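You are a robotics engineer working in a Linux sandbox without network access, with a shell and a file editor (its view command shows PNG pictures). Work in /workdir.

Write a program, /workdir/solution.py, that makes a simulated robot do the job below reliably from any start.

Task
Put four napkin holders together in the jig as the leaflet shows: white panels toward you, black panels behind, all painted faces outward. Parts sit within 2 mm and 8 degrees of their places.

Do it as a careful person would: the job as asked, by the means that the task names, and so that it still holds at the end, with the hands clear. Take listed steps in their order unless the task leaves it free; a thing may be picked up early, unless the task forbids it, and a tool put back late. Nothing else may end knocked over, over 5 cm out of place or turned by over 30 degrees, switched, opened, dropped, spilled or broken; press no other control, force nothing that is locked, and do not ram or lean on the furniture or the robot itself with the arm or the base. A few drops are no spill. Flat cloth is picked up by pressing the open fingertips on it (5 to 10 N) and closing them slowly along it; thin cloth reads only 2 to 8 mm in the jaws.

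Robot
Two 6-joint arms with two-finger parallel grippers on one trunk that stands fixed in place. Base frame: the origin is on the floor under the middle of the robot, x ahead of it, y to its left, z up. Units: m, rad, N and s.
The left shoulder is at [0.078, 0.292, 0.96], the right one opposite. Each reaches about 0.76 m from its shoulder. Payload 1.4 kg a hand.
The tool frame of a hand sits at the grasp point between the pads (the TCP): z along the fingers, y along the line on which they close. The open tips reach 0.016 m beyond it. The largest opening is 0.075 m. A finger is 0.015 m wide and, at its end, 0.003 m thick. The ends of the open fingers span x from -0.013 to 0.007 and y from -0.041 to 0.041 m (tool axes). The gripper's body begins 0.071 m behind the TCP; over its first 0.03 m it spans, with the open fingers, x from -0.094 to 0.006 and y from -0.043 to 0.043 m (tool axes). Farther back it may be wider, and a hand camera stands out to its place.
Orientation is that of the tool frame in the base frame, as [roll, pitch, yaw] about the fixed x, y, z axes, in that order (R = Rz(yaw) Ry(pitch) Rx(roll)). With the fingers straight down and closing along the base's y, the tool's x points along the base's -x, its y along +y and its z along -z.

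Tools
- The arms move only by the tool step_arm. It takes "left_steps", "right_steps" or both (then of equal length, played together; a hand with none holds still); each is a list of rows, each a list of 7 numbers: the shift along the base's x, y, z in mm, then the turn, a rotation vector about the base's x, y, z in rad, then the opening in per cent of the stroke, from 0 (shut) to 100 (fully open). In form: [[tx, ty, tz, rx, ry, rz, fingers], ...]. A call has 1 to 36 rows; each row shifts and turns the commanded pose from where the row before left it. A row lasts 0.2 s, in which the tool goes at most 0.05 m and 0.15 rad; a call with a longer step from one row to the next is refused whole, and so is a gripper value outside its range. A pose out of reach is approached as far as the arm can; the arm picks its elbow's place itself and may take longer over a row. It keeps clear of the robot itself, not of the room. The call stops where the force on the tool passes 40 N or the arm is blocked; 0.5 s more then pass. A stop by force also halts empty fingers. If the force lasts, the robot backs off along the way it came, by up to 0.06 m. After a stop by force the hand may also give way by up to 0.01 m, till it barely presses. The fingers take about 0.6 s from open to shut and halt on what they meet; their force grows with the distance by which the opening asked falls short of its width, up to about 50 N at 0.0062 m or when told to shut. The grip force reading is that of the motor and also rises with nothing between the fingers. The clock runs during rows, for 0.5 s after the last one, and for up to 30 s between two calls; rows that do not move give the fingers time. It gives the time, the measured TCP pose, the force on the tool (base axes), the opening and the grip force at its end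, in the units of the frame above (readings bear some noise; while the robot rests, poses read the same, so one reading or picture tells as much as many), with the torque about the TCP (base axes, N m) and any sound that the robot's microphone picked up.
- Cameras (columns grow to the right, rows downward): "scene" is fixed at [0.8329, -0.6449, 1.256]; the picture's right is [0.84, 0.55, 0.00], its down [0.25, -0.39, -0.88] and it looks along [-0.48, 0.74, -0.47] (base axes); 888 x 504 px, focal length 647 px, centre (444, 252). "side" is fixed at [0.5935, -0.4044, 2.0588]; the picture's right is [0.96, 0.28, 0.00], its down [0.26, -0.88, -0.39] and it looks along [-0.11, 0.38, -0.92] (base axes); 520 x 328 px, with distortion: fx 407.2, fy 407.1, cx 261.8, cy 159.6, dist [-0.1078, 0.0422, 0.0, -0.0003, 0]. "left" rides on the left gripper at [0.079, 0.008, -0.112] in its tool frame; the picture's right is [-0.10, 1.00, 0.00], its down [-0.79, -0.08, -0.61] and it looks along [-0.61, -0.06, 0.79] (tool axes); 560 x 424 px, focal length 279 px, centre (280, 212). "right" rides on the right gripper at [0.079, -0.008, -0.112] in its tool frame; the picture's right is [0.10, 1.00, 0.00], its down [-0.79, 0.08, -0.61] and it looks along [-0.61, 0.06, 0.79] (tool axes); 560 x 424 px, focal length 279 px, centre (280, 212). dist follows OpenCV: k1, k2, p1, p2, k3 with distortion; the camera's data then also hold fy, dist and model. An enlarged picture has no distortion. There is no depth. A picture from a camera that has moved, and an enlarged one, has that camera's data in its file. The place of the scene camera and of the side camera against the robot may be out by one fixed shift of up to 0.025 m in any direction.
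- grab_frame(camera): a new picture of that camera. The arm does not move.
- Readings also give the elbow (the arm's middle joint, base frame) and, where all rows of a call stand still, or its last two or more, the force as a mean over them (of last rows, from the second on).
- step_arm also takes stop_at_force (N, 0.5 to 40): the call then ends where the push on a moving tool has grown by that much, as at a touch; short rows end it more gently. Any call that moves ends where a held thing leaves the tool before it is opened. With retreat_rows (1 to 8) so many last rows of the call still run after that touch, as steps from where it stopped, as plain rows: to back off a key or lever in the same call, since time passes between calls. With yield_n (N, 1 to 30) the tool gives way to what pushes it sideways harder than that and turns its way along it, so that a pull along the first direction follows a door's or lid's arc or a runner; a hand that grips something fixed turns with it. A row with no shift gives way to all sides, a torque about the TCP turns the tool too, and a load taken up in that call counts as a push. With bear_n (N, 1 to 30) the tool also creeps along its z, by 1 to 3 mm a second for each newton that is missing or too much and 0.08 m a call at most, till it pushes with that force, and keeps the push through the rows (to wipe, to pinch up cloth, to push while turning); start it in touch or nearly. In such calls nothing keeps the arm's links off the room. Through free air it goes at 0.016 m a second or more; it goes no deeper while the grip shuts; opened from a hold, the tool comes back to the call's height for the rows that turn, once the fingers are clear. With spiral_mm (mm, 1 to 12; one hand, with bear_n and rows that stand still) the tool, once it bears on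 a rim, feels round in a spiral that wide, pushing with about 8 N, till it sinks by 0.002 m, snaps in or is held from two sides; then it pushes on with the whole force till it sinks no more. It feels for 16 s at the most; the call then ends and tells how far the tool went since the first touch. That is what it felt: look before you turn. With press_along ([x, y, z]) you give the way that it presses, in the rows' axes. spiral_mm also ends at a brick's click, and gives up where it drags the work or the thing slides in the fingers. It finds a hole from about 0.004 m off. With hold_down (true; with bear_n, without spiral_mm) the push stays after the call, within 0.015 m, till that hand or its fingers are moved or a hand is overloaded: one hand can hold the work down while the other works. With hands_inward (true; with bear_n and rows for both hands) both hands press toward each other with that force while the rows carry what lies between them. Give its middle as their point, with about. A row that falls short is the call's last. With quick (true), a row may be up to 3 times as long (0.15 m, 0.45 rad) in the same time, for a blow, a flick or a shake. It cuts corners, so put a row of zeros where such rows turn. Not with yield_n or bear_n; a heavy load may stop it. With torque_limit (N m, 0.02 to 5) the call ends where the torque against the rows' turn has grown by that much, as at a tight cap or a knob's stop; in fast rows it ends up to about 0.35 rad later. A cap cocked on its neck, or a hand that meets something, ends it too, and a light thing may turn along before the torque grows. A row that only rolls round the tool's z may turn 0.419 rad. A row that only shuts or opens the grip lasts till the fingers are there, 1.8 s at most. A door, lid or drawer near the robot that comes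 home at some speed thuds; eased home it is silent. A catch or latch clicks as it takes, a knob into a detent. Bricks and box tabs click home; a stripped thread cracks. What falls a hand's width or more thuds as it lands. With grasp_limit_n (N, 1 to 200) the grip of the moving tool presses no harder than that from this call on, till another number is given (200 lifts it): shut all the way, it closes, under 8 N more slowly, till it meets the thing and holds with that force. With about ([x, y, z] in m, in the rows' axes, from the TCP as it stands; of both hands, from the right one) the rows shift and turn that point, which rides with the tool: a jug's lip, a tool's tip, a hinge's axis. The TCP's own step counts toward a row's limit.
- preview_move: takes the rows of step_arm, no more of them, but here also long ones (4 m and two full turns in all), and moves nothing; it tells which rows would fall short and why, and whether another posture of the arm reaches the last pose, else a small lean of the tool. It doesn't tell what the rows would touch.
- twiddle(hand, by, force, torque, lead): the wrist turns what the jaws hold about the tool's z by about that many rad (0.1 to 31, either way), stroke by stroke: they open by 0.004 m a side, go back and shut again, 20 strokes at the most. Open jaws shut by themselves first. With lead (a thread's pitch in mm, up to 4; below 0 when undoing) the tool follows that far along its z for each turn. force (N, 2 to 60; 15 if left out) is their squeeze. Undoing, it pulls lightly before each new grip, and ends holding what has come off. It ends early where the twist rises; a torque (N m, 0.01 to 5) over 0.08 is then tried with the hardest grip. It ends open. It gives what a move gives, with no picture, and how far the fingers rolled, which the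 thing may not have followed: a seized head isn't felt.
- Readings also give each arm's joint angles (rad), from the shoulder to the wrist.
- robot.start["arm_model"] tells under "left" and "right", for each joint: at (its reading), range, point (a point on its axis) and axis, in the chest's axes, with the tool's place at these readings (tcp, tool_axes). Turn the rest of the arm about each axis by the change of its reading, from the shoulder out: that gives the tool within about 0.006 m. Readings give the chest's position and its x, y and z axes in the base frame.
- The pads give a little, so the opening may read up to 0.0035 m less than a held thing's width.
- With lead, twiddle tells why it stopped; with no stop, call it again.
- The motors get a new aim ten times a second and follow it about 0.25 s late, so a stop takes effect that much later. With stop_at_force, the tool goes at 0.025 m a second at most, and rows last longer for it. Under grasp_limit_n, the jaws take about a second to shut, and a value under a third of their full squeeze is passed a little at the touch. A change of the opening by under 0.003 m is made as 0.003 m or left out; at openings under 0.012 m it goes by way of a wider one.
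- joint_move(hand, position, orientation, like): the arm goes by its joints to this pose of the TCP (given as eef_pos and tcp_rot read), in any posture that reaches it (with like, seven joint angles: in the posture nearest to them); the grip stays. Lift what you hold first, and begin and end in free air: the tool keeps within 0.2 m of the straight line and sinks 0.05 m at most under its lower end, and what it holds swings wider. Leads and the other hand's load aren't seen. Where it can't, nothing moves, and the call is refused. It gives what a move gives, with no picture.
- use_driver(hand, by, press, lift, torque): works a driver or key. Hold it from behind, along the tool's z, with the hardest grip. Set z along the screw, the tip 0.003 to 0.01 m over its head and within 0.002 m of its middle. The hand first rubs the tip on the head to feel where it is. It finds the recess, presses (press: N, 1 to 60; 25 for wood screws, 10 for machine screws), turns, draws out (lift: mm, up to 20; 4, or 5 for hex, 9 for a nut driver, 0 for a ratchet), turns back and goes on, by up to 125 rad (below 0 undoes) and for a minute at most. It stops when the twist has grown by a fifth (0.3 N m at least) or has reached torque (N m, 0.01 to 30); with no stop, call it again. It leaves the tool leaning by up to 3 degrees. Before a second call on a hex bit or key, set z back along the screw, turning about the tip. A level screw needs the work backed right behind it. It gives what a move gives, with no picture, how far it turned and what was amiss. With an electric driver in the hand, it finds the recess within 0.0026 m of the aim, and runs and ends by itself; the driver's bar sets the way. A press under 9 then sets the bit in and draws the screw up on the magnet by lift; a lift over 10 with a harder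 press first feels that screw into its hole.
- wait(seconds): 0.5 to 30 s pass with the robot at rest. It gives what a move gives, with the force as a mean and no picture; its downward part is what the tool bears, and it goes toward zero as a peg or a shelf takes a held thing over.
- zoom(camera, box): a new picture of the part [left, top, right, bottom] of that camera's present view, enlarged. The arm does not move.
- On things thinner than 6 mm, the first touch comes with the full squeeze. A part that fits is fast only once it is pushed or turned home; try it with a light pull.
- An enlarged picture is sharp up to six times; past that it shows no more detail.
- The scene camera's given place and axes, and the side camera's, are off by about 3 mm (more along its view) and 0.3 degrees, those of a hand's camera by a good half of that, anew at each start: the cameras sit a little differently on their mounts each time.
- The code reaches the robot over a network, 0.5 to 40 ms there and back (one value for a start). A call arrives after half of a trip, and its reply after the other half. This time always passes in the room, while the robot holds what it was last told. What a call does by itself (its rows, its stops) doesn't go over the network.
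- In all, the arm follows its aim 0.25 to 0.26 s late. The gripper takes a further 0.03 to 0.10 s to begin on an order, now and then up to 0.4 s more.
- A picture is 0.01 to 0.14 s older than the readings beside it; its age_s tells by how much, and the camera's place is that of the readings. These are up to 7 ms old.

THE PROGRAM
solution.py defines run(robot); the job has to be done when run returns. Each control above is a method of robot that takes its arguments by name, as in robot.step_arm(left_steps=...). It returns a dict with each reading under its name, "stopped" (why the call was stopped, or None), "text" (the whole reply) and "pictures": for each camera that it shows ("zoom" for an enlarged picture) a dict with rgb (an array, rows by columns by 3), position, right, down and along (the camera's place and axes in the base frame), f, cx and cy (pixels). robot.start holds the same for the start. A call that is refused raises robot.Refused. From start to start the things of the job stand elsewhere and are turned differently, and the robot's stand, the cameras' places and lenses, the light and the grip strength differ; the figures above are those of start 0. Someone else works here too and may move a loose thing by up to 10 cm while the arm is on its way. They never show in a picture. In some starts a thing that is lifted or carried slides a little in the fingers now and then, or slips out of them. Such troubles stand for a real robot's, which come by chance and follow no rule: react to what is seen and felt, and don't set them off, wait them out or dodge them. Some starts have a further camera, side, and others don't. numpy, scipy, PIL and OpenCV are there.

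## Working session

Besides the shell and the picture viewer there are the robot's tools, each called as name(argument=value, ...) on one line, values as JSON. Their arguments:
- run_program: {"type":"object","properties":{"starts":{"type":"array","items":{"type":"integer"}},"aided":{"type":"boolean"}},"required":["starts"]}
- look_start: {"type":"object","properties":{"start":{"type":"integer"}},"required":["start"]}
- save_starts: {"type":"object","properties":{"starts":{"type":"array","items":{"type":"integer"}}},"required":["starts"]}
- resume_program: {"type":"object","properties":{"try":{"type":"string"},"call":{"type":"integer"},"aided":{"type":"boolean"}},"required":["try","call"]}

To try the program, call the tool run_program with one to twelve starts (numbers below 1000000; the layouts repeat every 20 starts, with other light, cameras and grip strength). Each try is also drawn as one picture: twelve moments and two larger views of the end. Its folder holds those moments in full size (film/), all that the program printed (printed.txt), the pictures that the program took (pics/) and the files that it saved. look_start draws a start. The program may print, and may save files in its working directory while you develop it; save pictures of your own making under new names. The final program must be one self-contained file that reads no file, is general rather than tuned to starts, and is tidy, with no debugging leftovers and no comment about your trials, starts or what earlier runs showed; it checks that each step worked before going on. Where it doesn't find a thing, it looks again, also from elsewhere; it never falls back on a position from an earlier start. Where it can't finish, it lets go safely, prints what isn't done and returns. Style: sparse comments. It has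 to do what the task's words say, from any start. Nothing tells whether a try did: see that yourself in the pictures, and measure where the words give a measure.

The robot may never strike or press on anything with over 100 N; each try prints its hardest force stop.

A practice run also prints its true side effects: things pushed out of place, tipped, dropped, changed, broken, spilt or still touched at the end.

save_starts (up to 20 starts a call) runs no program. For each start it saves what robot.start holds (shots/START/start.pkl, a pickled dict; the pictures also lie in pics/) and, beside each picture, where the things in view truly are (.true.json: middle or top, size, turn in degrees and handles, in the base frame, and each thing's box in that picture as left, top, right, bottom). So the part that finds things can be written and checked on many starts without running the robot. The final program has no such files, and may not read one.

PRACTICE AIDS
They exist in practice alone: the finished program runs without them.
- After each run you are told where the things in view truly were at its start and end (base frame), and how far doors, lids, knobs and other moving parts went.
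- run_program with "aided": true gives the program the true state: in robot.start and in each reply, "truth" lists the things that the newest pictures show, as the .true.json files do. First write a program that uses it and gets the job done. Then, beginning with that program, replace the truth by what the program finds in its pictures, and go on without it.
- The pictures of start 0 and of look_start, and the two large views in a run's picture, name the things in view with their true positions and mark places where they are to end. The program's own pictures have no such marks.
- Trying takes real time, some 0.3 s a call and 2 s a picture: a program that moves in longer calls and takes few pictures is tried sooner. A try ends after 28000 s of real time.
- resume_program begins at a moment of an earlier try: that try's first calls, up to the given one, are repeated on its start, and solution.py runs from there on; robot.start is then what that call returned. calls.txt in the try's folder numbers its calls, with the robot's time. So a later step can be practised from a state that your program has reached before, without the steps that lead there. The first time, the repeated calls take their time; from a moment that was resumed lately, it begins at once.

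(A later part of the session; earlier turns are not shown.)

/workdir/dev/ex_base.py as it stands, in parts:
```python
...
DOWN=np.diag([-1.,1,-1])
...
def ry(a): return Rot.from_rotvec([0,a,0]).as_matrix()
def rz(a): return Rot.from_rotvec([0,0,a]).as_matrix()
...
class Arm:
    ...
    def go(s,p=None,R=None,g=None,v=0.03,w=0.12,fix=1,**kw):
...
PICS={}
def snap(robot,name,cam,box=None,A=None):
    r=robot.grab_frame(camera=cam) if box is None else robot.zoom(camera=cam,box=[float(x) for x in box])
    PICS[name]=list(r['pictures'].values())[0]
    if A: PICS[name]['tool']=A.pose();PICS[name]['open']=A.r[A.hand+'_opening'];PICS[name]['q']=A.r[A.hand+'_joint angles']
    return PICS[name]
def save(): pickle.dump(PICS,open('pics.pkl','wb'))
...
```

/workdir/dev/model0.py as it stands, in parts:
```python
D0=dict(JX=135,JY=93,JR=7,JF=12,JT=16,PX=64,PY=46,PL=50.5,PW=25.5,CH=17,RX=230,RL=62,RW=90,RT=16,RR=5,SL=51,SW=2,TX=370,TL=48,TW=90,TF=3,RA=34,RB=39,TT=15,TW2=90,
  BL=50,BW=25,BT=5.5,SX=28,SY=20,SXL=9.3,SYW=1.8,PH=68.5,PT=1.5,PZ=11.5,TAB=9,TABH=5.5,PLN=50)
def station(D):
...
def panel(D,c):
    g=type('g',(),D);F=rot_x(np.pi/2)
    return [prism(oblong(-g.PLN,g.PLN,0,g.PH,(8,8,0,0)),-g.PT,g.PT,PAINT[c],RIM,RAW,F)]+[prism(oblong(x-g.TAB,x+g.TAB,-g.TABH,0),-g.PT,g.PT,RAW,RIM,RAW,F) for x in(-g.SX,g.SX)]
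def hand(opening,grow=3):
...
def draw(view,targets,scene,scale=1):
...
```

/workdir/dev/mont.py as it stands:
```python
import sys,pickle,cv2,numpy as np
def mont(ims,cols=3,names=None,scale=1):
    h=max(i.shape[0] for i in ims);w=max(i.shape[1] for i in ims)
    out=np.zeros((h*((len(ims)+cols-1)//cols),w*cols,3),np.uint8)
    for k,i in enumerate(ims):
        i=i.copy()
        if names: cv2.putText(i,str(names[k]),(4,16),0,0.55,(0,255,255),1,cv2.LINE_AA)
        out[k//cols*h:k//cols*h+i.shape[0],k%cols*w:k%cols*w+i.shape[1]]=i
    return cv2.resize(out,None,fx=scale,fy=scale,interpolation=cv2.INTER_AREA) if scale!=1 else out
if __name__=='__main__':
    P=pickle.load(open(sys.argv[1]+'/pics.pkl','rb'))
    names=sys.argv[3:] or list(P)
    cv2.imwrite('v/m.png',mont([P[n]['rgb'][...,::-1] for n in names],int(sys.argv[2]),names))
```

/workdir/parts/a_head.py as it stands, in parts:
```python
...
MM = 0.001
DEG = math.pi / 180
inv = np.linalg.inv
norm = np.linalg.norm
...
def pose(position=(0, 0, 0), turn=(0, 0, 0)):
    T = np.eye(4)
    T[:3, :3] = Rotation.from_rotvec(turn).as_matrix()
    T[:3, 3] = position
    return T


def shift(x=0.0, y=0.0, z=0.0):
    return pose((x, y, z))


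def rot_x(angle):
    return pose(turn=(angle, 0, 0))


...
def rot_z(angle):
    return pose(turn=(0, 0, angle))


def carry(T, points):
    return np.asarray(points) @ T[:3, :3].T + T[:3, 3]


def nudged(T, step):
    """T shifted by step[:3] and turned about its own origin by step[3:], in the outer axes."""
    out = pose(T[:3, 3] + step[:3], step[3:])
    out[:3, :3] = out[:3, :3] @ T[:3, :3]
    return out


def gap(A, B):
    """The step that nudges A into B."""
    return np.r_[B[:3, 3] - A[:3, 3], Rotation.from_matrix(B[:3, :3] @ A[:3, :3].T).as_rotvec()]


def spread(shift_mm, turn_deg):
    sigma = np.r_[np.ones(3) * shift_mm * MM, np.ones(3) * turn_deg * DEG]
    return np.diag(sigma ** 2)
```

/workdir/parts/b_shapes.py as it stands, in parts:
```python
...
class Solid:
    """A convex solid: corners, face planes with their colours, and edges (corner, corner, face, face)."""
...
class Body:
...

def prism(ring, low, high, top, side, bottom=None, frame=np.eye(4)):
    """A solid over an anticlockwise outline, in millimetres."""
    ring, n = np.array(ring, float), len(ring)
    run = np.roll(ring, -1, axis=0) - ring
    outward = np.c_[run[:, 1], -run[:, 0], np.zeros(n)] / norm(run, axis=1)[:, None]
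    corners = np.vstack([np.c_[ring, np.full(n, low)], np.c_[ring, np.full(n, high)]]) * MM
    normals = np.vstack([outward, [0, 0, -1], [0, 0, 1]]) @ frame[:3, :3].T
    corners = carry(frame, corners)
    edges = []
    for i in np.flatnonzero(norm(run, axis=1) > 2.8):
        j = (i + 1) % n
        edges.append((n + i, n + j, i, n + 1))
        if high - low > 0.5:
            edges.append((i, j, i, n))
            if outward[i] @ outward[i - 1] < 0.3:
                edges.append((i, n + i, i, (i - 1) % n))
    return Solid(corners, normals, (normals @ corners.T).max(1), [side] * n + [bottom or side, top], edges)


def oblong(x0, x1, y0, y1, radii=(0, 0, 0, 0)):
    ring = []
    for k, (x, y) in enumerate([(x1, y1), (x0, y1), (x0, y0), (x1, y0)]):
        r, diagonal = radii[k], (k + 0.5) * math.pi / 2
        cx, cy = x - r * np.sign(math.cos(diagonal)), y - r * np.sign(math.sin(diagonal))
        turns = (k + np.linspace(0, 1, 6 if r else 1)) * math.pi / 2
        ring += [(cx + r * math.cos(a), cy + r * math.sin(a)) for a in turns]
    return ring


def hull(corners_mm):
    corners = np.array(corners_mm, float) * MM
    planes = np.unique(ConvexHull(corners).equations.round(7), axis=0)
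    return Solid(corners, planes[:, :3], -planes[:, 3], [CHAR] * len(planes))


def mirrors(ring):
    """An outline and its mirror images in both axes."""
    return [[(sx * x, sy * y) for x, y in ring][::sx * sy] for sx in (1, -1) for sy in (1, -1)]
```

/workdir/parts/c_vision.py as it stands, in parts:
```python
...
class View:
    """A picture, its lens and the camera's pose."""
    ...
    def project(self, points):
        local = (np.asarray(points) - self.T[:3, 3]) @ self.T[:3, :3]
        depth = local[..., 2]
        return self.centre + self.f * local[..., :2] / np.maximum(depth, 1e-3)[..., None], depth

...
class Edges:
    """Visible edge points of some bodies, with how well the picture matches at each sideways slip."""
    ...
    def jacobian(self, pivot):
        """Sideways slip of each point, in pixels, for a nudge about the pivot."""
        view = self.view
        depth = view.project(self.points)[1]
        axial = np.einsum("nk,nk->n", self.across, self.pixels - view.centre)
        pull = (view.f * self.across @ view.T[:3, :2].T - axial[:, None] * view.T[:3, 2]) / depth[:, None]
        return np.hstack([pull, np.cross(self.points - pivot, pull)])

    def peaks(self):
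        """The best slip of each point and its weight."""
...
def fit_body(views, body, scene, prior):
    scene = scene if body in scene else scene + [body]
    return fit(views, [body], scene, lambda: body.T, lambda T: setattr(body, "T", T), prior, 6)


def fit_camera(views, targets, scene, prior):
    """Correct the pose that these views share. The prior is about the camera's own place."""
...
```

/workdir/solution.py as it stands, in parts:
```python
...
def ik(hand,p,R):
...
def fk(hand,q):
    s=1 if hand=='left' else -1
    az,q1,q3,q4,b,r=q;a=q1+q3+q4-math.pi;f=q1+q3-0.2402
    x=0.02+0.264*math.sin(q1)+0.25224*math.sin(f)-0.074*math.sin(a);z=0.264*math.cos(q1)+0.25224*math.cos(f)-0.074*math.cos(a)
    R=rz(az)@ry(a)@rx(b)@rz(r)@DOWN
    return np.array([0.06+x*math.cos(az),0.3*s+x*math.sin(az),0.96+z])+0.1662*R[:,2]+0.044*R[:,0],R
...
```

```bash
cd /workdir; cat > dev/ba.py <<'EOF'
import pickle,time,sys,json
sys.path.insert(0,'dev')
for f in ['parts/a_head.py','parts/b_shapes.py','parts/c_vision.py','dev/model0.py']: exec(open(f).read())
from mont import mont
np.set_printoptions(precision=2,suppress=True,linewidth=150)
def mount(h):
    s=1 if h=='left' else -1
    T=np.eye(4);T[:3,3]=[.0788,.0079*s,-.1125];r=np.array([-.098*s,.995,0]);a=np.array([-.608,-.06*s,.7916]);T[:3,:3]=Rotation.from_matrix(np.c_[r,np.cross(a,r),a]).as_matrix();return T
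D=dict(D0);D.update(JY=94,RL=63,RW=89,PY0=0,PX0=0,RT=17,TX=368)
try: D.update(json.load(open('dev/D.json')))
except: pass
def world(D):
    return [Body(station(D))]+[Body(panel(D,c),shift(x,y+D['PY0']*MM,D['PZ']*MM)) for c,x in(('white',-.23),('black',.23)) for y in(-.072,-.024,.024,.072)]
G=[]
for s in(6,12,27):
    P=pickle.load(open(f'runs/006_start{s}/pics.pkl','rb'));C,yaw=P['st'];ST=shift(*C)@rot_z(yaw)
    bs=[inv(ST)@shift(*t['centre'])@rot_z(t['yaw']*DEG) for t in P['truth'] if t['name']=='white base']
    for h in('left','right'):
        for n in range(14):
            if f'{h}_{n}' not in P: continue
            vs=[View(P[k]) for k in(f'{h}_{n}_0',f'{h}_{n}_1',f'{h}_{n}')]
            T=inv(ST)@vs[0].T;cov=[Body(hand(.075),T@inv(mount(h)),True)]+[Body([hull([(x,y,z) for x in(-53,53) for y in(-28,28) for z in(-12,12)])],b) for b in bs]
            for v in vs: v.T=T;v.covers=cov
            G.append(dict(s=s,h=h,n=n,vs=vs,T0=T,q=P[f'{h}_{n}']['q'],ST=ST,tool=P[f'{h}_{n}']['tool']))
    vs=[View(P[f'sz{k}']) for k in range(5)];T=inv(ST)@vs[0].T
    cov=[Body([hull([(x,y,z) for x in(-53,53) for y in(-28,28) for z in(-12,12)])],b) for b in bs]
    for v in vs: v.T=T;v.covers=cov
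    G.append(dict(s=s,h='scene',n=0,vs=vs,T0=T))
W=world(D)
for g in G:
    r=fit_camera(g['vs'][2:3],W,W,spread(6,2.5) if g['h']!='scene' else spread(10,.3))
    for v in g['vs']: v.T=g['vs'][2].T
    r=fit_camera(g['vs'],W,W,spread(1,.3));g['r']=r
print([round(g['r'].share,2) for g in G])
G=[g for g in G if g['r'].share>.4]
keys=[k for k in D if k not in('JT','RX','JR','RR','BL','BW','BT','SX','SY','SXL','SYW','TAB','TABH','PX0','PZ')]
def cornersof(W): return np.vstack([carry(b.T,s.corners) for b in W for s in b.solids])
for it,reach in enumerate([8,8,6,4,3,3]):
    W=world(D);c0=cornersof(W)
    dC=np.stack([(cornersof(world({**D,k:D[k]+.01}))-c0)/.01 for k in keys],-1)
    off=0;E=[]
    for b in W:
        for s in b.solids:
            if len(s.edges): E.append(s.edges[:,:2]+off)
            off+=len(s.corners)
    E=np.vstack(E);A=c0[E[:,0]];B=c0[E[:,1]]-A
    data=[]
    for g in G:
        Js=[];rs=[];ms=[]
        for v in g['vs'][:2] if g['h']!='scene' and it>2 else g['vs']:
            e=Edges(v,W,W,reach,8)
            if len(e.points)<5: continue
            sl,m=e.peaks();J=e.jacobian(v.T[:3,3])
            t=np.clip(np.einsum('nek,ek->ne',e.points[:,None]-A,B)/(B**2).sum(1),0,1)
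            k=norm(e.points[:,None]-A-t[...,None]*B,axis=2).argmin(1);t=t[np.arange(len(k)),k]
            dP=dC[E[k,0]]*(1-t)[:,None,None]+dC[E[k,1]]*t[:,None,None]
            Js.append(np.hstack([J,np.einsum('nk,nkp->np',J[:,:3],dP)]));rs.append(sl);ms.append(m)
        data.append((np.vstack(Js),np.concatenate(rs),np.concatenate(ms)))
    x=np.zeros(len(keys));y=[np.zeros(6) for g in G]
    for width in np.geomspace(reach*.8,max(.6,reach*.2),8):
        H=np.eye(len(keys))*1.;b=np.zeros(len(keys));L=[]
        for (J,r,m),yy in zip(data,y):
            w=m/(1+((r-J@np.r_[yy,x])/width)**2)**2;F=J.T@(J*w[:,None]);f=J.T@(w*r);Fi=inv(F[:6,:6]+inv(spread(5,2)))
            H+=F[6:,6:]-F[6:,:6]@Fi@F[:6,6:];b+=f[6:]-F[6:,:6]@Fi@f[:6];L.append((Fi,f[:6],F[:6,6:]))
        x=np.linalg.solve(H,b);y=[Fi@(f-F@x) for Fi,f,F in L]
    res=np.concatenate([(r-J@np.r_[yy,x])[m>.5] for (J,r,m),yy in zip(data,y)])
    for k,d in zip(keys,x): D[k]+=d
    for g,yy in zip(G,y):
        T=g['vs'][0].T;T=T@inv(nudged(T,yy))@T
        for v in g['vs']: v.T=T
    print(it,np.median(abs(res)),(abs(res)<1).mean())
print({k:round(D[k],2) for k in keys})
json.dump({k:float(v) for k,v in D.items()},open('dev/D.json','w'))
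W=world(D)
for g in G: g['r']=fit_camera(g['vs'],W,W,spread(1,.3))
print([round(g['r'].share,2) for g in G])
pickle.dump([dict({k:g.get(k) for k in('s','h','n','T0','q','ST','tool')},T=g['vs'][0].T,info=g['r'].information,share=g['r'].share) for g in G],open('dev/cal.pkl','wb'))
sc=[g for g in G if g['h']=='scene']
cv2.imwrite('v/m.png',mont([draw(v,W,W) for v in [sc[0]['vs'][4],sc[-1]['vs'][0]]]+[draw(G[k]['vs'][2],W,W) for k in(0,5)],2))
EOF
time python3 dev/ba.py
```

```text
[np.float64(0.68), np.float64(0.72), np.float64(0.71), np.float64(0.66), np.float64(0.65), np.float64(0.76), np.float64(0.82), np.float64(0.68), np.float64(0.78), np.float64(0.74), np.float64(0.8), np.float64(0.75), np.float64(0.62), np.float64(0.67), np.float64(0.6), np.float64(0.47), np.float64(0.71), np.float64(0.71), np.float64(0.73), np.float64(0.76), np.float64(0.75), np.float64(0.66), np.float64(0.74), np.float64(0.71), np.float64(0.73), np.float64(0.7), np.float64(0.8), np.float64(0.45), np.float64(0.78), np.float64(0.6), np.float64(0.69), np.float64(0.3), np.float64(0.32), np.float64(0.77), np.float64(0.44), np.float64(0.51), np.float64(0.7), np.float64(0.63), np.float64(0.62), np.float64(0.76), np.float64(0.55), np.float64(0.36), np.float64(0.78), np.float64(0.76), np.float64(0.67), np.float64(0.76), np.float64(0.55), np.float64(0.64), np.float64(0.53), np.float64(0.74), np.float64(0.84), np.float64(0.67), np.float64(0.75), np.float64(0.88), np.float64(0.37), np.float64(0.53), np.float64(0.77), np.float64(0.51), np.float64(0.63)]
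0 0.21597867656665515 0.9606346947113167
1 0.20697489767480387 0.9736496396913462
2 0.20211669714387437 0.9801258312938071
3 0.18272661606567284 0.9849498634305512
4 0.1780605557509769 0.9859502004487108
5 0.1808158598314893 0.9854326074161271
{'JX': np.float64(135.16), 'JY': np.float64(95.05), 'JF': np.float64(12.28), 'PX': np.float64(64.01), 'PY': np.float64(46.0), 'PL': np.float64(50.49), 'PW': np.float64(25.51), 'CH': np.float64(16.9), 'RL': np.float64(62.48), 'RW': np.float64(90.05), 'RT': np.float64(18.87), 'SL': np.float64(51.11), 'SW': np.float64(1.55), 'TX': np.float64(374.93), 'TL': np.float64(44.99), 'TW': np.float64(85.07), 'TF': np.float64(3.0), 'RA': np.float64(36.98), 'RB': np.float64(43.02), 'TT': np.float64(14.82), 'TW2': np.float64(82.98), 'PH': np.float64(68.77), 'PT': np.float64(1.45), 'PLN': np.float64(50.01), 'PY0': np.float64(-0.02)}
[np.float64(0.96), np.float64(0.97), np.float64(0.96), np.float64(0.95), np.float64(0.96), np.float64(0.93), np.float64(0.97), np.float64(0.94), np.float64(0.98), np.float64(0.97), np.float64(0.97), np.float64(0.95), np.float64(0.88), np.float64(0.96), np.float64(0.92), np.float64(0.94), np.float64(0.98), np.float64(0.98), np.float64(0.98), np.float64(0.98), np.float64(0.97), np.float64(0.88), np.float64(0.92), np.float64(0.96), np.float64(0.98), np.float64(0.9), np.float64(0.98), np.float64(0.95), np.float64(0.99), np.float64(0.92), np.float64(0.82), np.float64(0.81), np.float64(0.85), np.float64(0.82), np.float64(0.88), np.float64(0.86), np.float64(0.82), np.float64(0.86), np.float64(0.83), np.float64(0.9), np.float64(0.92), np.float64(0.91), np.float64(0.93), np.float64(0.82), np.float64(0.9), np.float64(0.88), np.float64(0.97), np.float64(0.97), np.float64(0.99), np.float64(0.94), np.float64(1.0), np.float64(0.95),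 np.float64(0.98), np.float64(0.89), np.float64(0.94)]
real	1m31.394s
user	2m16.868s
sys	0m1.722s
```

View /workdir/v/m.png

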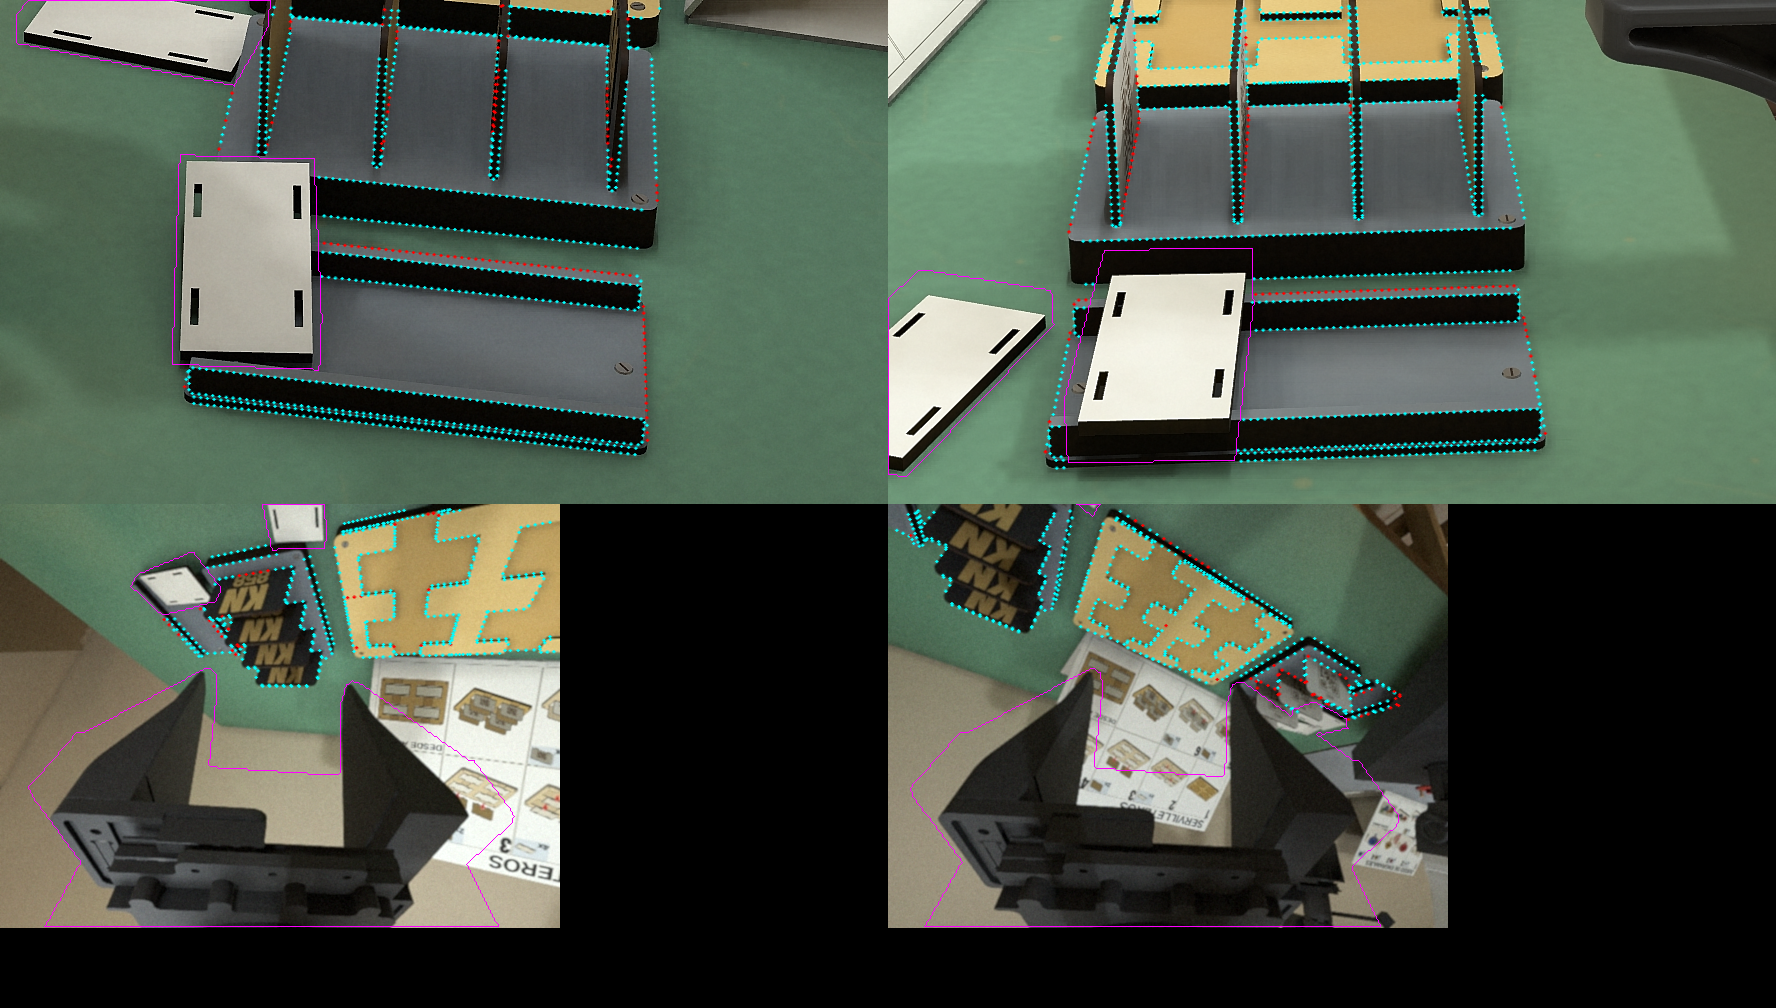

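```bash
cd /workdir
cat > dev/kcal.py <<'EOF'
import pickle,sys
for f in ['parts/a_head.py']: exec(open(f).read())
import importlib.util
sys.path.insert(0,'dev');import ex_base as E
np.set_printoptions(precision=2,suppress=True,linewidth=170)
G=pickle.load(open('dev/cal.pkl','rb'))
def FK(h,q):
    p,R=E.fk(h,q);T=np.eye(4);T[:3,:3]=R;T[:3,3]=p;return T
U=np.repeat([1000,1/DEG],3)
for s in(6,12,27):
  for g in G:
    if g['s']==s and g['h']=='scene': print('scene',gap(g['T0'],g['T'])*U)
  for h in('left','right'):
    L=[g for g in G if g['s']==s and g['h']==h and g['share']>.8]
    if len(L)<8: continue
    rows=[]
    for g in L:
        q,_=E.ik(h,*g['tool']);Tt=FK(h,q);C0=g['ST']@g['T0'];C=g['ST']@g['T'];M=inv(Tt)@C0
        J=np.array([gap(C0,FK(h,q+1e-5*np.eye(6)[i])@M)/1e-5 for i in range(6)]).T
        e=gap(C0,C);Rr=np.kron(np.eye(2),g['ST'][:3,:3]);cov=Rr@inv(g['info'])@Rr.T
        Jm=np.kron(np.eye(2),Tt[:3,:3])
        r=np.hypot(*(Tt[:2,3]-[.06,.3 if h=='left' else -.3]));re=.264*np.sin(q[1]);rw=re+.252*np.sin(q[1]+q[2]-.24)
        Jg=np.c_[J[:,1]*(rw+re)/.7,J[:,2]*(rw-re)/.25,J[:,3]*(r-rw)/.2]
        Js=np.zeros((6,4));Js[:3,:3]=np.eye(3);Js[:3,3]=np.cross([0,0,1],C0[:3,3]-g['ST'][:3,3]);Js[5,3]=1
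        rows.append((e,cov,J,Jm,Jg,Js,q))
    print(s,h,'raw rms',np.sqrt(np.mean([r[0]**2 for r in rows],0))*U,'meas sd',np.median([np.sqrt(np.diag(r[1])) for r in rows],0)*U)
    for name,use in(('off+mount',0),('+sag',1)):
        A=np.vstack([np.hstack([r[2],r[3],r[4]*use,r[5]]) for r in rows]);y=np.concatenate([r[0] for r in rows])
        w=np.tile(np.repeat([1/.0007,1/.002],3),len(rows));pr=np.r_[[2*DEG]*6,[.002]*3,[.004]*3,[.02]*3,[.0005]*3,.001]
        x=np.linalg.solve(A.T@(A*w[:,None]**2)+np.diag(1/pr**2),A.T@(w*w*y));res=(y-A@x).reshape(-1,6)
        print('  ',name,'dq',x[:6]/DEG,'mount',x[6:12]*U,'sag',x[12:15]/DEG,'rms',np.sqrt((res**2).mean(0))*U)
    print('   joint-space resid sd',np.std([np.linalg.solve(r[2],e) for r,e in zip(rows,res)],0)/DEG)
    if s==12: print(np.array([np.linalg.solve(r[2],e) for r,e in zip(rows,res)]).T/DEG)
EOF
python3 dev/kcal.py
```

```text
scene [-1.91  6.27 -4.57  0.01 -0.07 -0.01]
6 right raw rms [8.6  6.24 2.38 4.1  2.44 2.41] meas sd [0.35 0.32 0.36 0.07 0.07 0.04]
   off+mount dq [-0.49  1.99 -1.99  3.98 -1.01  3.31] mount [-1.35  2.09 -1.42 -0.18  0.21 -0.09] sag [0. 0. 0.] rms [1.28 1.78 1.69 0.23 0.08 0.13]
   +sag dq [-0.53  2.9  -1.89  3.94 -0.98  3.38] mount [-1.94  2.22 -2.82 -0.17  0.21 -0.1 ] sag [-0.92 -0.09 -0.56] rms [1.37 1.91 1.14 0.26 0.11 0.13]
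   joint-space resid sd [0.25 0.37 0.82 0.54 0.19 0.26]
scene [-14.7   -1.13  -8.82  -0.26  -0.27  -0.16]
12 right raw rms [1.18 3.48 3.22 1.36 1.22 0.24] meas sd [0.25 0.28 0.31 0.06 0.06 0.03]
   off+mount dq [ 0.69  0.04  0.28 -0.51 -1.96  0.03] mount [-0.8   0.09  1.39 -0.03  0.23 -0.  ] sag [0. 0. 0.] rms [0.7  0.74 0.98 0.19 0.12 0.16]
   +sag dq [ 0.7  -0.44  0.79 -0.49 -1.97  0.01] mount [-0.71  0.03  1.96 -0.03  0.24 -0.  ] sag [ 0.48 -0.49  0.2 ] rms [0.65 0.73 0.92 0.2  0.11 0.16]
   joint-space resid sd [0.14 0.18 0.14 0.09 0.21 0.11]
[[ 0.03 -0.16 -0.15  0.06 -0.07  0.07  0.16  0.07  0.3   0.14 -0.15  0.17  0.02 -0.19]
 [-0.17 -0.04 -0.07 -0.09 -0.07 -0.06  0.22  0.09  0.09 -0.03  0.52  0.06 -0.22 -0.03]
 [ 0.06  0.02 -0.01  0.05 -0.08  0.05 -0.09 -0.08 -0.02 -0.23 -0.38  0.09  0.18  0.11]
 [-0.03  0.01  0.03  0.02 -0.02 -0.13 -0.01  0.02 -0.02  0.23  0.16 -0.12 -0.08 -0.07]
 [ 0.31  0.    0.12 -0.04  0.   -0.01 -0.53 -0.25 -0.18  0.09 -0.07 -0.08  0.31 -0.07]
 [ 0.05  0.07  0.07  0.08 -0.23 -0.02 -0.   -0.1   0.09 -0.18 -0.12 -0.06  0.01  0.17]]
scene [ 12.71 -11.86  -9.71  -0.08   0.13  -0.05]
27 left raw rms [9.4  4.09 3.06 0.5  0.86 2.55] meas sd [0.28 0.3  0.28 0.05 0.07 0.04]
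   off+mount dq [-0.37 -0.6   2.09 -2.08  1.22  2.57] mount [-0.53 -1.24 -3.87 -0.11  0.02  0.  ] sag [0. 0. 0.] rms [0.87 0.98 2.09 0.23 0.11 0.2 ]
   +sag dq [-0.39 -1.96  1.58 -2.13  1.23  2.63] mount [-0.54 -1.2  -3.58 -0.11  0.03 -0.  ] sag [1.56 0.69 0.1 ] rms [0.91 0.98 1.73 0.22 0.13 0.2 ]
   joint-space resid sd [0.12 0.29 0.6  0.38 0.18 0.26]
27 right raw rms [4.81 4.72 2.51 1.29 0.87 1.59] meas sd [0.38 0.3  0.26 0.05 0.09 0.03]
   off+mount dq [-0.42 -0.26  0.89 -1.01  1.74  1.79] mount [-0.11 -1.59 -3.15  0.12  0.07  0.02] sag [0. 0. 0.] rms [0.51 0.52 1.21 0.47 0.26 0.12]
   +sag dq [-0.41 -0.57  0.24 -0.91  1.72  1.78] mount [ 0.07 -1.48 -2.44  0.1   0.08  0.02] sag [0.36 0.55 0.56] rms [0.5  0.59 1.17 0.47 0.25 0.12]
   joint-space resid sd [0.18 0.19 0.15 0.13 0.5  0.16]
```

```bash
cd /workdir; cat > dev/tips.py <<'EOF'
import pickle,time,sys,json
sys.path.insert(0,'dev')
for f in ['parts/a_head.py','parts/b_shapes.py','parts/c_vision.py','dev/model0.py']: exec(open(f).read())
from mont import mont
np.set_printoptions(precision=2,suppress=True,linewidth=150)
pics=[]
for s in range(20):
    S=pickle.load(open(f'shots/{s}/start.pkl','rb'))
    for h in('left','right'):
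        T=pose(S[h+'_eef_pos'],Rotation.from_euler('xyz',S[h+'_tcp_rot']).as_rotvec());pics.append((h,S['pictures'][h],T,S[h+'_opening']))
for h in('left','right'):
    Ms=[inv(T)@View(p).T for hh,p,T,o in pics if hh==h]
    print(h,np.mean([M[:3,3] for M in Ms],0)*1000,(Rotation.from_matrix([M[:3,:3] for M in Ms]).mean().as_rotvec()).round(5).tolist(),np.std([gap(Ms[0],M) for M in Ms],0)*1000)
ims=[]
for s in(6,12,27):
    P=pickle.load(open(f'runs/006_start{s}/pics.pkl','rb'))
    for h in('left','right'):
        p=P[h+'_tips'];T=np.eye(4);T[:3,3],T[:3,:3]=p['tool'];v=View(p);im=p['rgb'][...,::-1].copy()
        for sg in(1,-1):
            for x,y,z in[(5,0,16),(5,3,16),(-7,0,16),(6,0,-8),(6,10,-8),(-28,0,-8)]:
                cv2.circle(im,tuple(int(round(a)) for a in v.project(carry(T,np.array([x,sg*(y+37.5),z])*MM))[0]),2,(0,0,255),-1)
        ims.append(im)
cv2.imwrite('v/m.png',mont(ims))
EOF
python3 dev/tips.py
```

```text
left [  79.03    7.76 -112.88] [-0.49597, -0.54717, 1.60164] [0.19 0.17 0.18 0.99 1.34 1.04]
right [  78.94   -7.86 -111.98] [-0.53326, -0.48376, 1.4154] [0.32 0.31 0.15 1.1  1.15 1.23]
```

View /workdir/v/m.png

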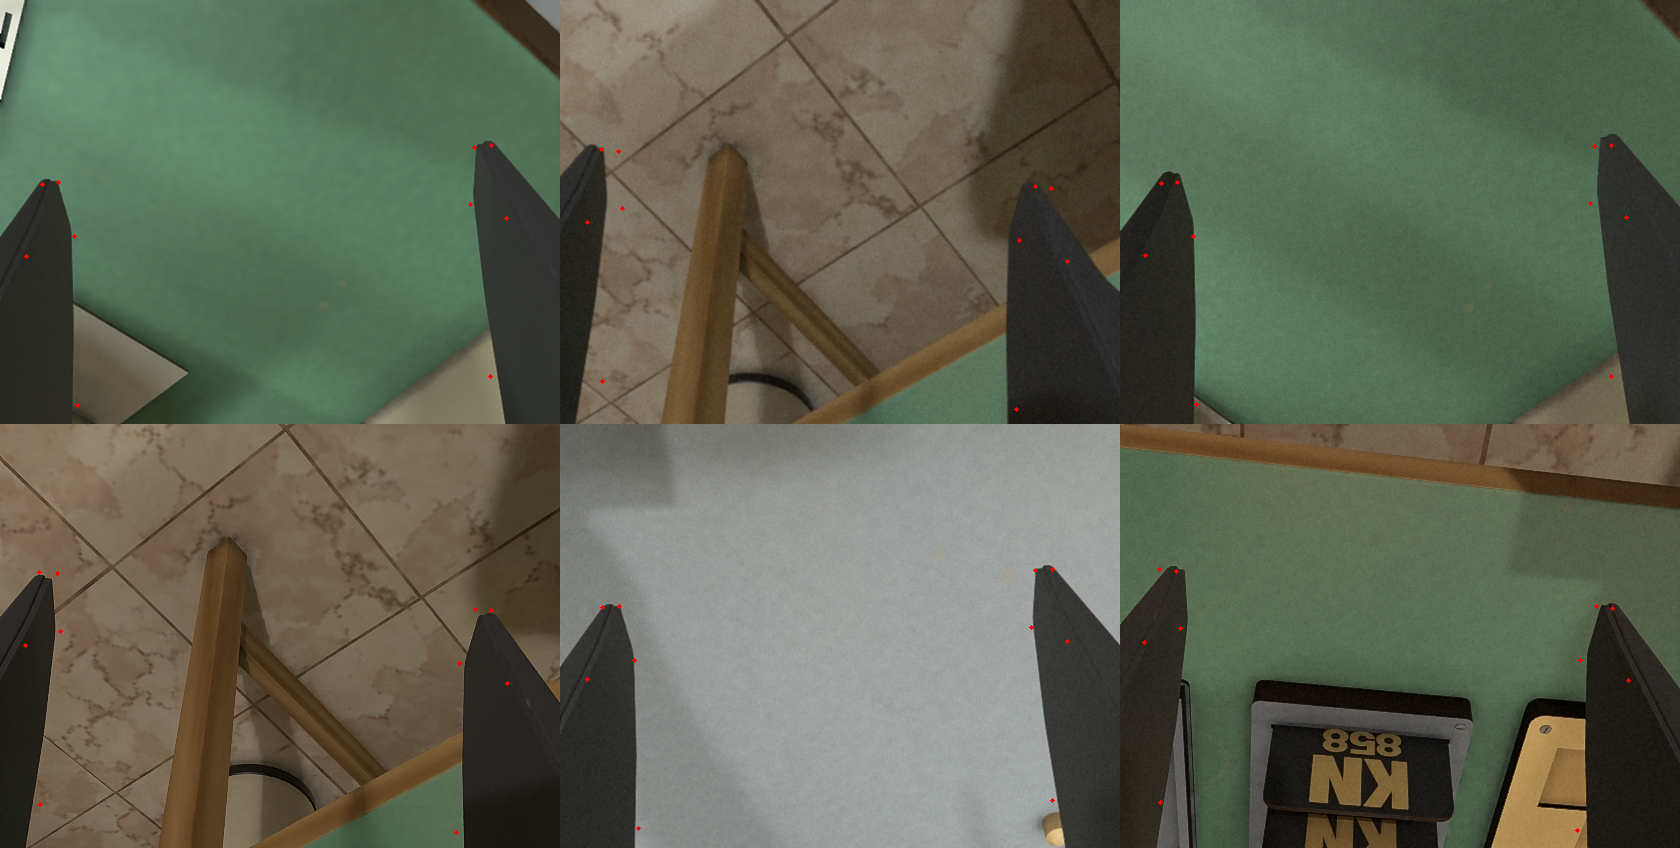

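```bash
cd /workdir; python3 - <<'EOF'
s=open('parts/b_shapes.py').read()
old=s[s.index('def prism('):s.index('def oblong(')]
new='''def prism(ring, low, high, top, side, bottom=None, frame=np.eye(4), top_ring=None):
    """A solid over an anticlockwise outline, in millimetres."""
    n = len(ring)
    lower, upper = np.c_[ring, np.full(n, low)], np.c_[top_ring or ring, np.full(n, high)]
    run = np.roll(lower, -1, axis=0) - lower
    outward = np.cross(run, upper - lower)
    outward = outward / norm(outward, axis=1)[:, None]
    normals = np.vstack([outward, [0, 0, -1], [0, 0, 1]]) @ frame[:3, :3].T
    corners = carry(frame, np.vstack([lower, upper]) * MM)
    edges = []
    for i in np.flatnonzero(norm(run, axis=1) > 2.8):
        j = (i + 1) % n
        edges.append((n + i, n + j, i, n + 1))
        if high - low > 0.5:
            edges.append((i, j, i, n))
            if outward[i] @ outward[i - 1] < 0.5:
                edges.append((i, n + i, i, (i - 1) % n))
    return Solid(corners, normals, (normals @ corners.T).max(1), [side] * n + [bottom or side, top], edges)


'''
open('parts/b_shapes.py','w').write(s.replace(old,new))
EOF
cat > dev/tips.py <<'EOF'
import pickle,time,sys,json
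sys.path.insert(0,'dev')
for f in ['parts/a_head.py','parts/b_shapes.py','parts/c_vision.py','dev/model0.py']: exec(open(f).read())
from mont import mont
np.set_printoptions(precision=2,suppress=True,linewidth=150)
MOUNT={'left':pose((.0790,.0078,-.1129),(-.4960,-.5472,1.6016)),'right':pose((.0789,-.0079,-.1120),(-.5333,-.4838,1.4154))}
pics=[]
for s in range(20):
    S=pickle.load(open(f'shots/{s}/start.pkl','rb'))
    for h in('left','right'): pics.append((h,S['pictures'][h],(s,h)))
for s in(6,12,27):
    P=pickle.load(open(f'runs/006_start{s}/pics.pkl','rb'))
    for h in('left','right'): pics.append((h,P[h+'_tips'],(s,h)))
P=pickle.load(open('runs/005_start7/pics.pkl','rb'));pics.append(('right',P['gz100'],(7,'right')))
DARK=(50,48,45)
def tips(x,o=37.5):
    x1,x0,yo,yob,x0b,yib=x
    a=mirrors(oblong(x0b,6,o+yib,o+yob))[:2];b=mirrors(oblong(x0,x1,o,o+yo))[:2]
    return [prism(r,-4,16,DARK,DARK,top_ring=t) for r,t in zip(a,b)]
x=np.array([5.3,-7,3,10,-24,0.3])
V=[]
for h,p,k in pics:
    v=View(p);v.T=shift(0,0,1)@rot_x(np.pi)@MOUNT[h];V.append((v,Body(tips(x),shift(0,0,1)@rot_x(np.pi))))
T0=shift(0,0,1)@rot_x(np.pi)
for it in range(7):
    H=np.diag(1/np.array([1,1,1,2,1,1.])**2)*3;b=np.zeros(6);out=[]
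    for v,B in V:
        B.solids=tips(x);B.T=T0
        v.covers=[Body([hull([(a,c,d) for a in(-60,20) for c in(-80,80) for d in(-1,-10)])],T0)]
        r=fit_body([v],B,[],spread(1.8,.05));out.append(np.r_[gap(T0,B.T)[:3]*1000,r.share,r.count])
        if r.share<.6: continue
        e=Edges(v,[B],[B],3,4);sl,m=e.peaks();J=e.jacobian(B.T[:3,3])[:,:3]
        c=lambda x:np.vstack([carry(B.T,s.corners) for s in tips(x)])
        c0=c(x);dC=np.stack([(c(x+.01*np.eye(6)[k])-c0)/.01 for k in range(6)],-1)
        E=np.vstack([s.edges[:,:2]+8*i for i,s in enumerate(B.solids)]);A=c0[E[:,0]];D=c0[E[:,1]]-A
        t=np.clip(np.einsum('nek,ek->ne',e.points[:,None]-A,D)/(D**2).sum(1),0,1);k=norm(e.points[:,None]-A-t[...,None]*D,axis=2).argmin(1);t=t[np.arange(len(k)),k]
        Jx=np.einsum('nk,nkp->np',J,dC[E[k,0]]*(1-t)[:,None,None]+dC[E[k,1]]*t[:,None,None]);JJ=np.hstack([J,Jx]);w=m/(1+sl**2)
        F=JJ.T@(JJ*w[:,None]);f=JJ.T@(w*sl);f[:3]-=gap(T0,B.T)[:3]/.0018**2;Fi=inv(F[:3,:3]+np.eye(3)/.0018**2)
        H+=F[3:,3:]-F[3:,:3]@Fi@F[:3,3:];b+=f[3:]-F[3:,:3]@Fi@f[:3]
    x=x+np.linalg.solve(H,b);out=np.array(out);print(x,out[out[:,3]>.6].mean(0),out[out[:,3]>.6].std(0))
for (h,p,k),o in zip(pics,out):
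    if k[0] in(6,12,7,27): print(k,o)
cv2.imwrite('v/m.png',mont([draw(v,[B],[B]) for v,B in V[-3:]]))
EOF
python3 dev/tips.py
```

```text
[  5.3  -7.    3.   10.  -24.    0.3] [nan nan nan nan nan] [nan nan nan nan nan]
[  5.3  -7.    3.   10.  -24.    0.3] [nan nan nan nan nan] [nan nan nan nan nan]
[  5.3  -7.    3.   10.  -24.    0.3] [nan nan nan nan nan] [nan nan nan nan nan]
[  5.3  -7.    3.   10.  -24.    0.3] [nan nan nan nan nan] [nan nan nan nan nan]
[  5.3  -7.    3.   10.  -24.    0.3] [nan nan nan nan nan] [nan nan nan nan nan]
[  5.3  -7.    3.   10.  -24.    0.3] [nan nan nan nan nan] [nan nan nan nan nan]
[  5.3  -7.    3.   10.  -24.    0.3] [nan nan nan nan nan] [nan nan nan nan nan]
(6, 'left') [0. 0. 0. 0. 0.]
(6, 'right') [0. 0. 0. 0. 0.]
(7, 'left') [0. 0. 0. 0. 0.]
(7, 'right') [0. 0. 0. 0. 0.]
(12, 'left') [0. 0. 0. 0. 0.]
(12, 'right') [0. 0. 0. 0. 0.]
(6, 'left') [0. 0. 0. 0. 0.]
(6, 'right') [0. 0. 0. 0. 0.]
(12, 'left') [0. 0. 0. 0. 0.]
(12, 'right') [0. 0. 0. 0. 0.]
(27, 'left') [0. 0. 0. 0. 0.]
(27, 'right') [0. 0. 0. 0. 0.]
(7, 'right') [0. 0. 0. 0. 0.]/workdir/dev/tips.py:40: RuntimeWarning: Mean of empty slice.
  x=x+np.linalg.solve(H,b);out=np.array(out);print(x,out[out[:,3]>.6].mean(0),out[out[:,3]>.6].std(0))
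numpy/_core/_methods.py:136: RuntimeWarning: invalid value encountered in divide
  ret = um.true_divide(
numpy/_core/_methods.py:222: RuntimeWarning: Degrees of freedom <= 0 for slice
  ret = _var(a, axis=axis, dtype=dtype, out=out, ddof=ddof,
numpy/_core/_methods.py:180: RuntimeWarning: invalid value encountered in divide
  arrmean = um.true_divide(arrmean, div, out=arrmean,
numpy/_core/_methods.py:211: RuntimeWarning: invalid value encountered in divide
  ret = um.true_divide(
```

View /workdir/v/m.png

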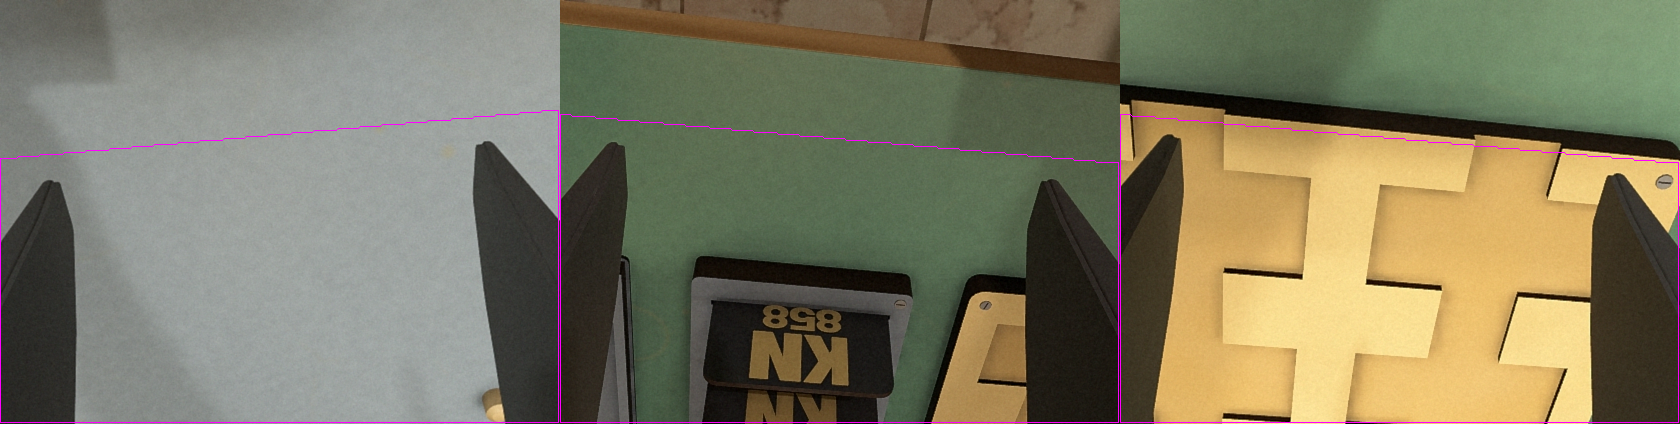

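```bash
cd /workdir; python3 - <<'EOF'
s=open('dev/tips.py').read()
s=s.replace("    return [prism(r,-4,16,DARK,DARK,top_ring=t) for r,t in zip(a,b)]","""    S=[prism(r,-4,16,DARK,DARK,top_ring=t) for r,t in zip(a,b)]
    for s in S: s.edges=s.edges[s.edges[:,3]!=4]
    return S""")
s=s.replace("        v.covers=[Body([hull([(a,c,d) for a in(-60,20) for c in(-80,80) for d in(-1,-10)])],T0)]\n","")
open('dev/tips.py','w').write(s)
EOF
python3 dev/tips.py 2>&1 | tail -22
```

```text
[  5.28  -5.99   2.87   8.95 -23.55   0.26] [ 0.08  0.16  1.68  0.71 30.11] [ 1.57  1.03  1.77  0.04 13.91]
[  5.59  -5.31   3.07   6.95 -23.09   0.23] [-0.09  0.1   1.44  0.76 32.87] [ 1.6   1.04  1.86  0.04 16.17]
[  5.44  -5.36   3.23   6.36 -23.16   0.23] [-0.32  0.1   1.    0.95 39.74] [ 1.58  1.04  1.86  0.06 17.46]
[  5.53  -5.29   3.17   6.35 -23.06   0.21] [-0.06  0.11  0.9   0.96 39.96] [ 1.58  1.05  1.95  0.05 20.21]
[  5.56  -5.29   3.11   6.3  -23.09   0.21] [-0.05  0.1   0.95  0.96 40.04] [ 1.56  1.05  1.94  0.05 20.26]
[  5.6   -5.27   3.11   6.33 -22.96   0.19] [-0.01  0.1   0.87  0.96 40.3 ] [ 1.59  1.05  2.02  0.04 20.44]
[  5.58  -5.27   3.08   6.29 -23.01   0.19] [-0.02  0.1   0.89  0.96 40.36] [ 1.56  1.04  1.95  0.04 20.57]
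(6, 'left') [ 0.32 -0.39  0.8   0.97 32.  ]
(6, 'right') [-1.02  2.36  0.54  0.88 28.  ]
(7, 'left') [ 0.23 -0.38 -0.09  1.   32.  ]
(7, 'right') [ 2.52 -1.15  2.27  0.91 30.  ]
(12, 'left') [ 1.43 -0.97  1.31  1.   33.  ]
(12, 'right') [ 0.16  0.07  2.6   1.   33.  ]
(6, 'left') [ 0.23 -0.32  0.51  0.96 93.  ]
(6, 'right') [-0.76  2.31  0.02  0.82 76.  ]
(12, 'left') [ 1.48 -0.94  0.35  0.95 92.  ]
(12, 'right') [ 0.12  0.08  3.17  0.94 91.  ]
(27, 'left') [-0.42 -0.5  -0.22  0.94 91.  ]
(27, 'right') [-0.21 -1.29 -1.05  0.89 86.  ]
(7, 'right') [ 2.36 -1.19  1.43  0.96 95.  ]
```

View /workdir/v/m.png

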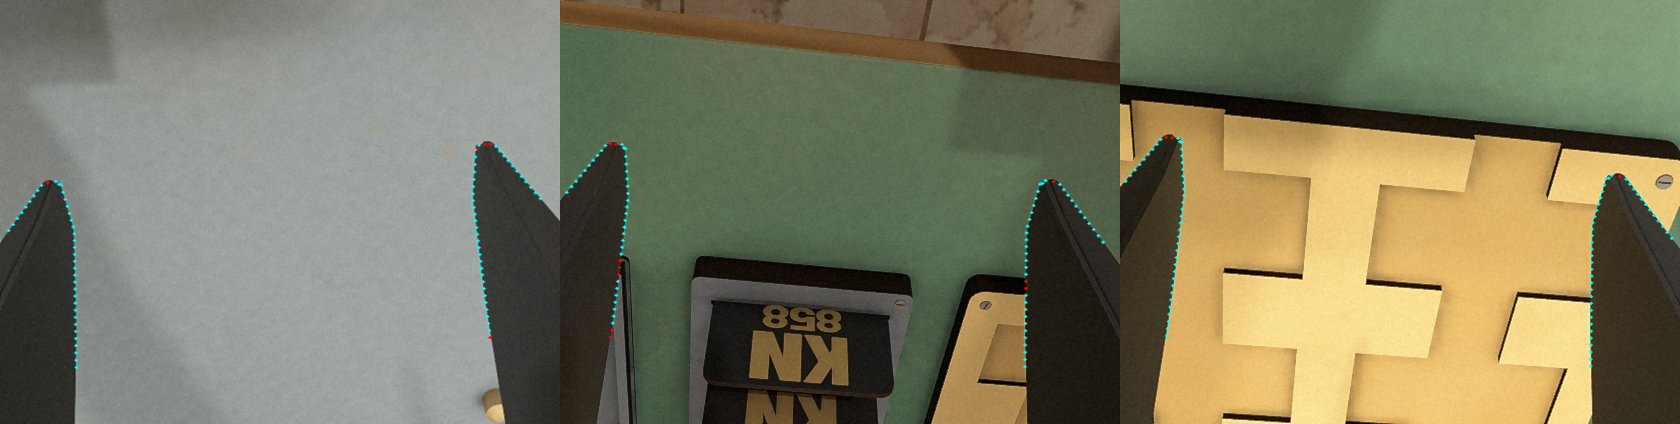

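```bash
cd /workdir
cat dev/ex_base.py - > solution.py <<'EOF'
def run(robot):
    T=robot.start['truth'];pn=[t for t in T if 'panel' in t['name']]
    C=np.mean([t['centre'] for t in pn],0);C[2]=.74;yaw=np.radians(pn[0]['yaw']);S=rz(yaw)
    PICS['st']=(C,yaw)
    X=Arm(robot,'right' if yaw<-1 else 'left')
    R=S@ry(-.35 if X.hand=='left' else 0)@DOWN
    X.go(C+S@[0,-.03,.2],R);X.go(C+S@[0.064,0.026,.09],R)
    cmd=np.zeros(4);n=0
    for ax,st in[(1,.5),(0,.5),(2,.5),(3,.25)]:
        for sg in [1]*5+[-1]*8+[1]*3:
            d=np.zeros(4);d[ax]=sg*st;cmd+=d
            X.rows([[*(S@d[:3]),0,0,np.radians(d[3]),100],[0,0,0,0,0,0,100]])
            p=snap(robot,f'p{n}',X.hand,[140,0,420,212],X);p['cmd']=cmd.copy();p['hand']=X.hand;n+=1
    for k in range(3):
        X.r=robot.wait(seconds=1);p=snap(robot,f'p{n}',X.hand,[140,0,420,212],X);p['cmd']=cmd.copy();p['hand']=X.hand;n+=1
    save()
EOF
cat > dev/t2.py <<'EOF'
import pickle,time,sys,json
sys.path.insert(0,'dev')
for f in ['parts/a_head.py','parts/b_shapes.py','parts/c_vision.py','dev/model0.py']: exec(open(f).read())
np.set_printoptions(precision=2,suppress=True,linewidth=170)
MOUNT={'left':pose((.0790,.0078,-.1129),(-.4960,-.5472,1.6016)),'right':pose((.0789,-.0079,-.1120),(-.5333,-.4838,1.4154))}
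D=json.load(open('dev/D.json'));W=[Body(station(D))];U=np.repeat([1000,1/DEG],3)
for d in sys.argv[1:]:
    P=pickle.load(open(d+'/pics.pkl','rb'));C,yaw=P['st'];ST=shift(*C)@rot_z(yaw);n=0;corr=np.eye(4);O=[]
    while f'p{n}' in P:
        p=P[f'p{n}'];v=View(p);T0=inv(ST)@v.T;v.T=corr@T0;M=inv(MOUNT[p['hand']]);v.covers=[Body(hand(.075),v.T@M,True)]
        r=fit_camera([v],W,W,spread(6,3) if n==0 else spread(1,.3));corr=v.T@inv(T0)
        if n==0: A,B=T0@M,v.T@M
        O.append(np.r_[p['cmd'],(gap(A,T0@M)*U)[[0,1,2,5]],(gap(B,v.T@M)*U)[[0,1,2,5]],r.share]);n+=1
    O=np.array(O);print(d,O[:,-1].min())
    for k,ax in enumerate([1,0,2,3]):
        s=O[k*16:k*16+16+3*(k==3)];print('axis',ax);print(' cmd ',s[:,ax]);print(' read',s[:,4+ax]);print(' true',s[:,8+ax]);print(' other sd',s[:,8:12].std(0))
EOF
```

```text
(no output)
```

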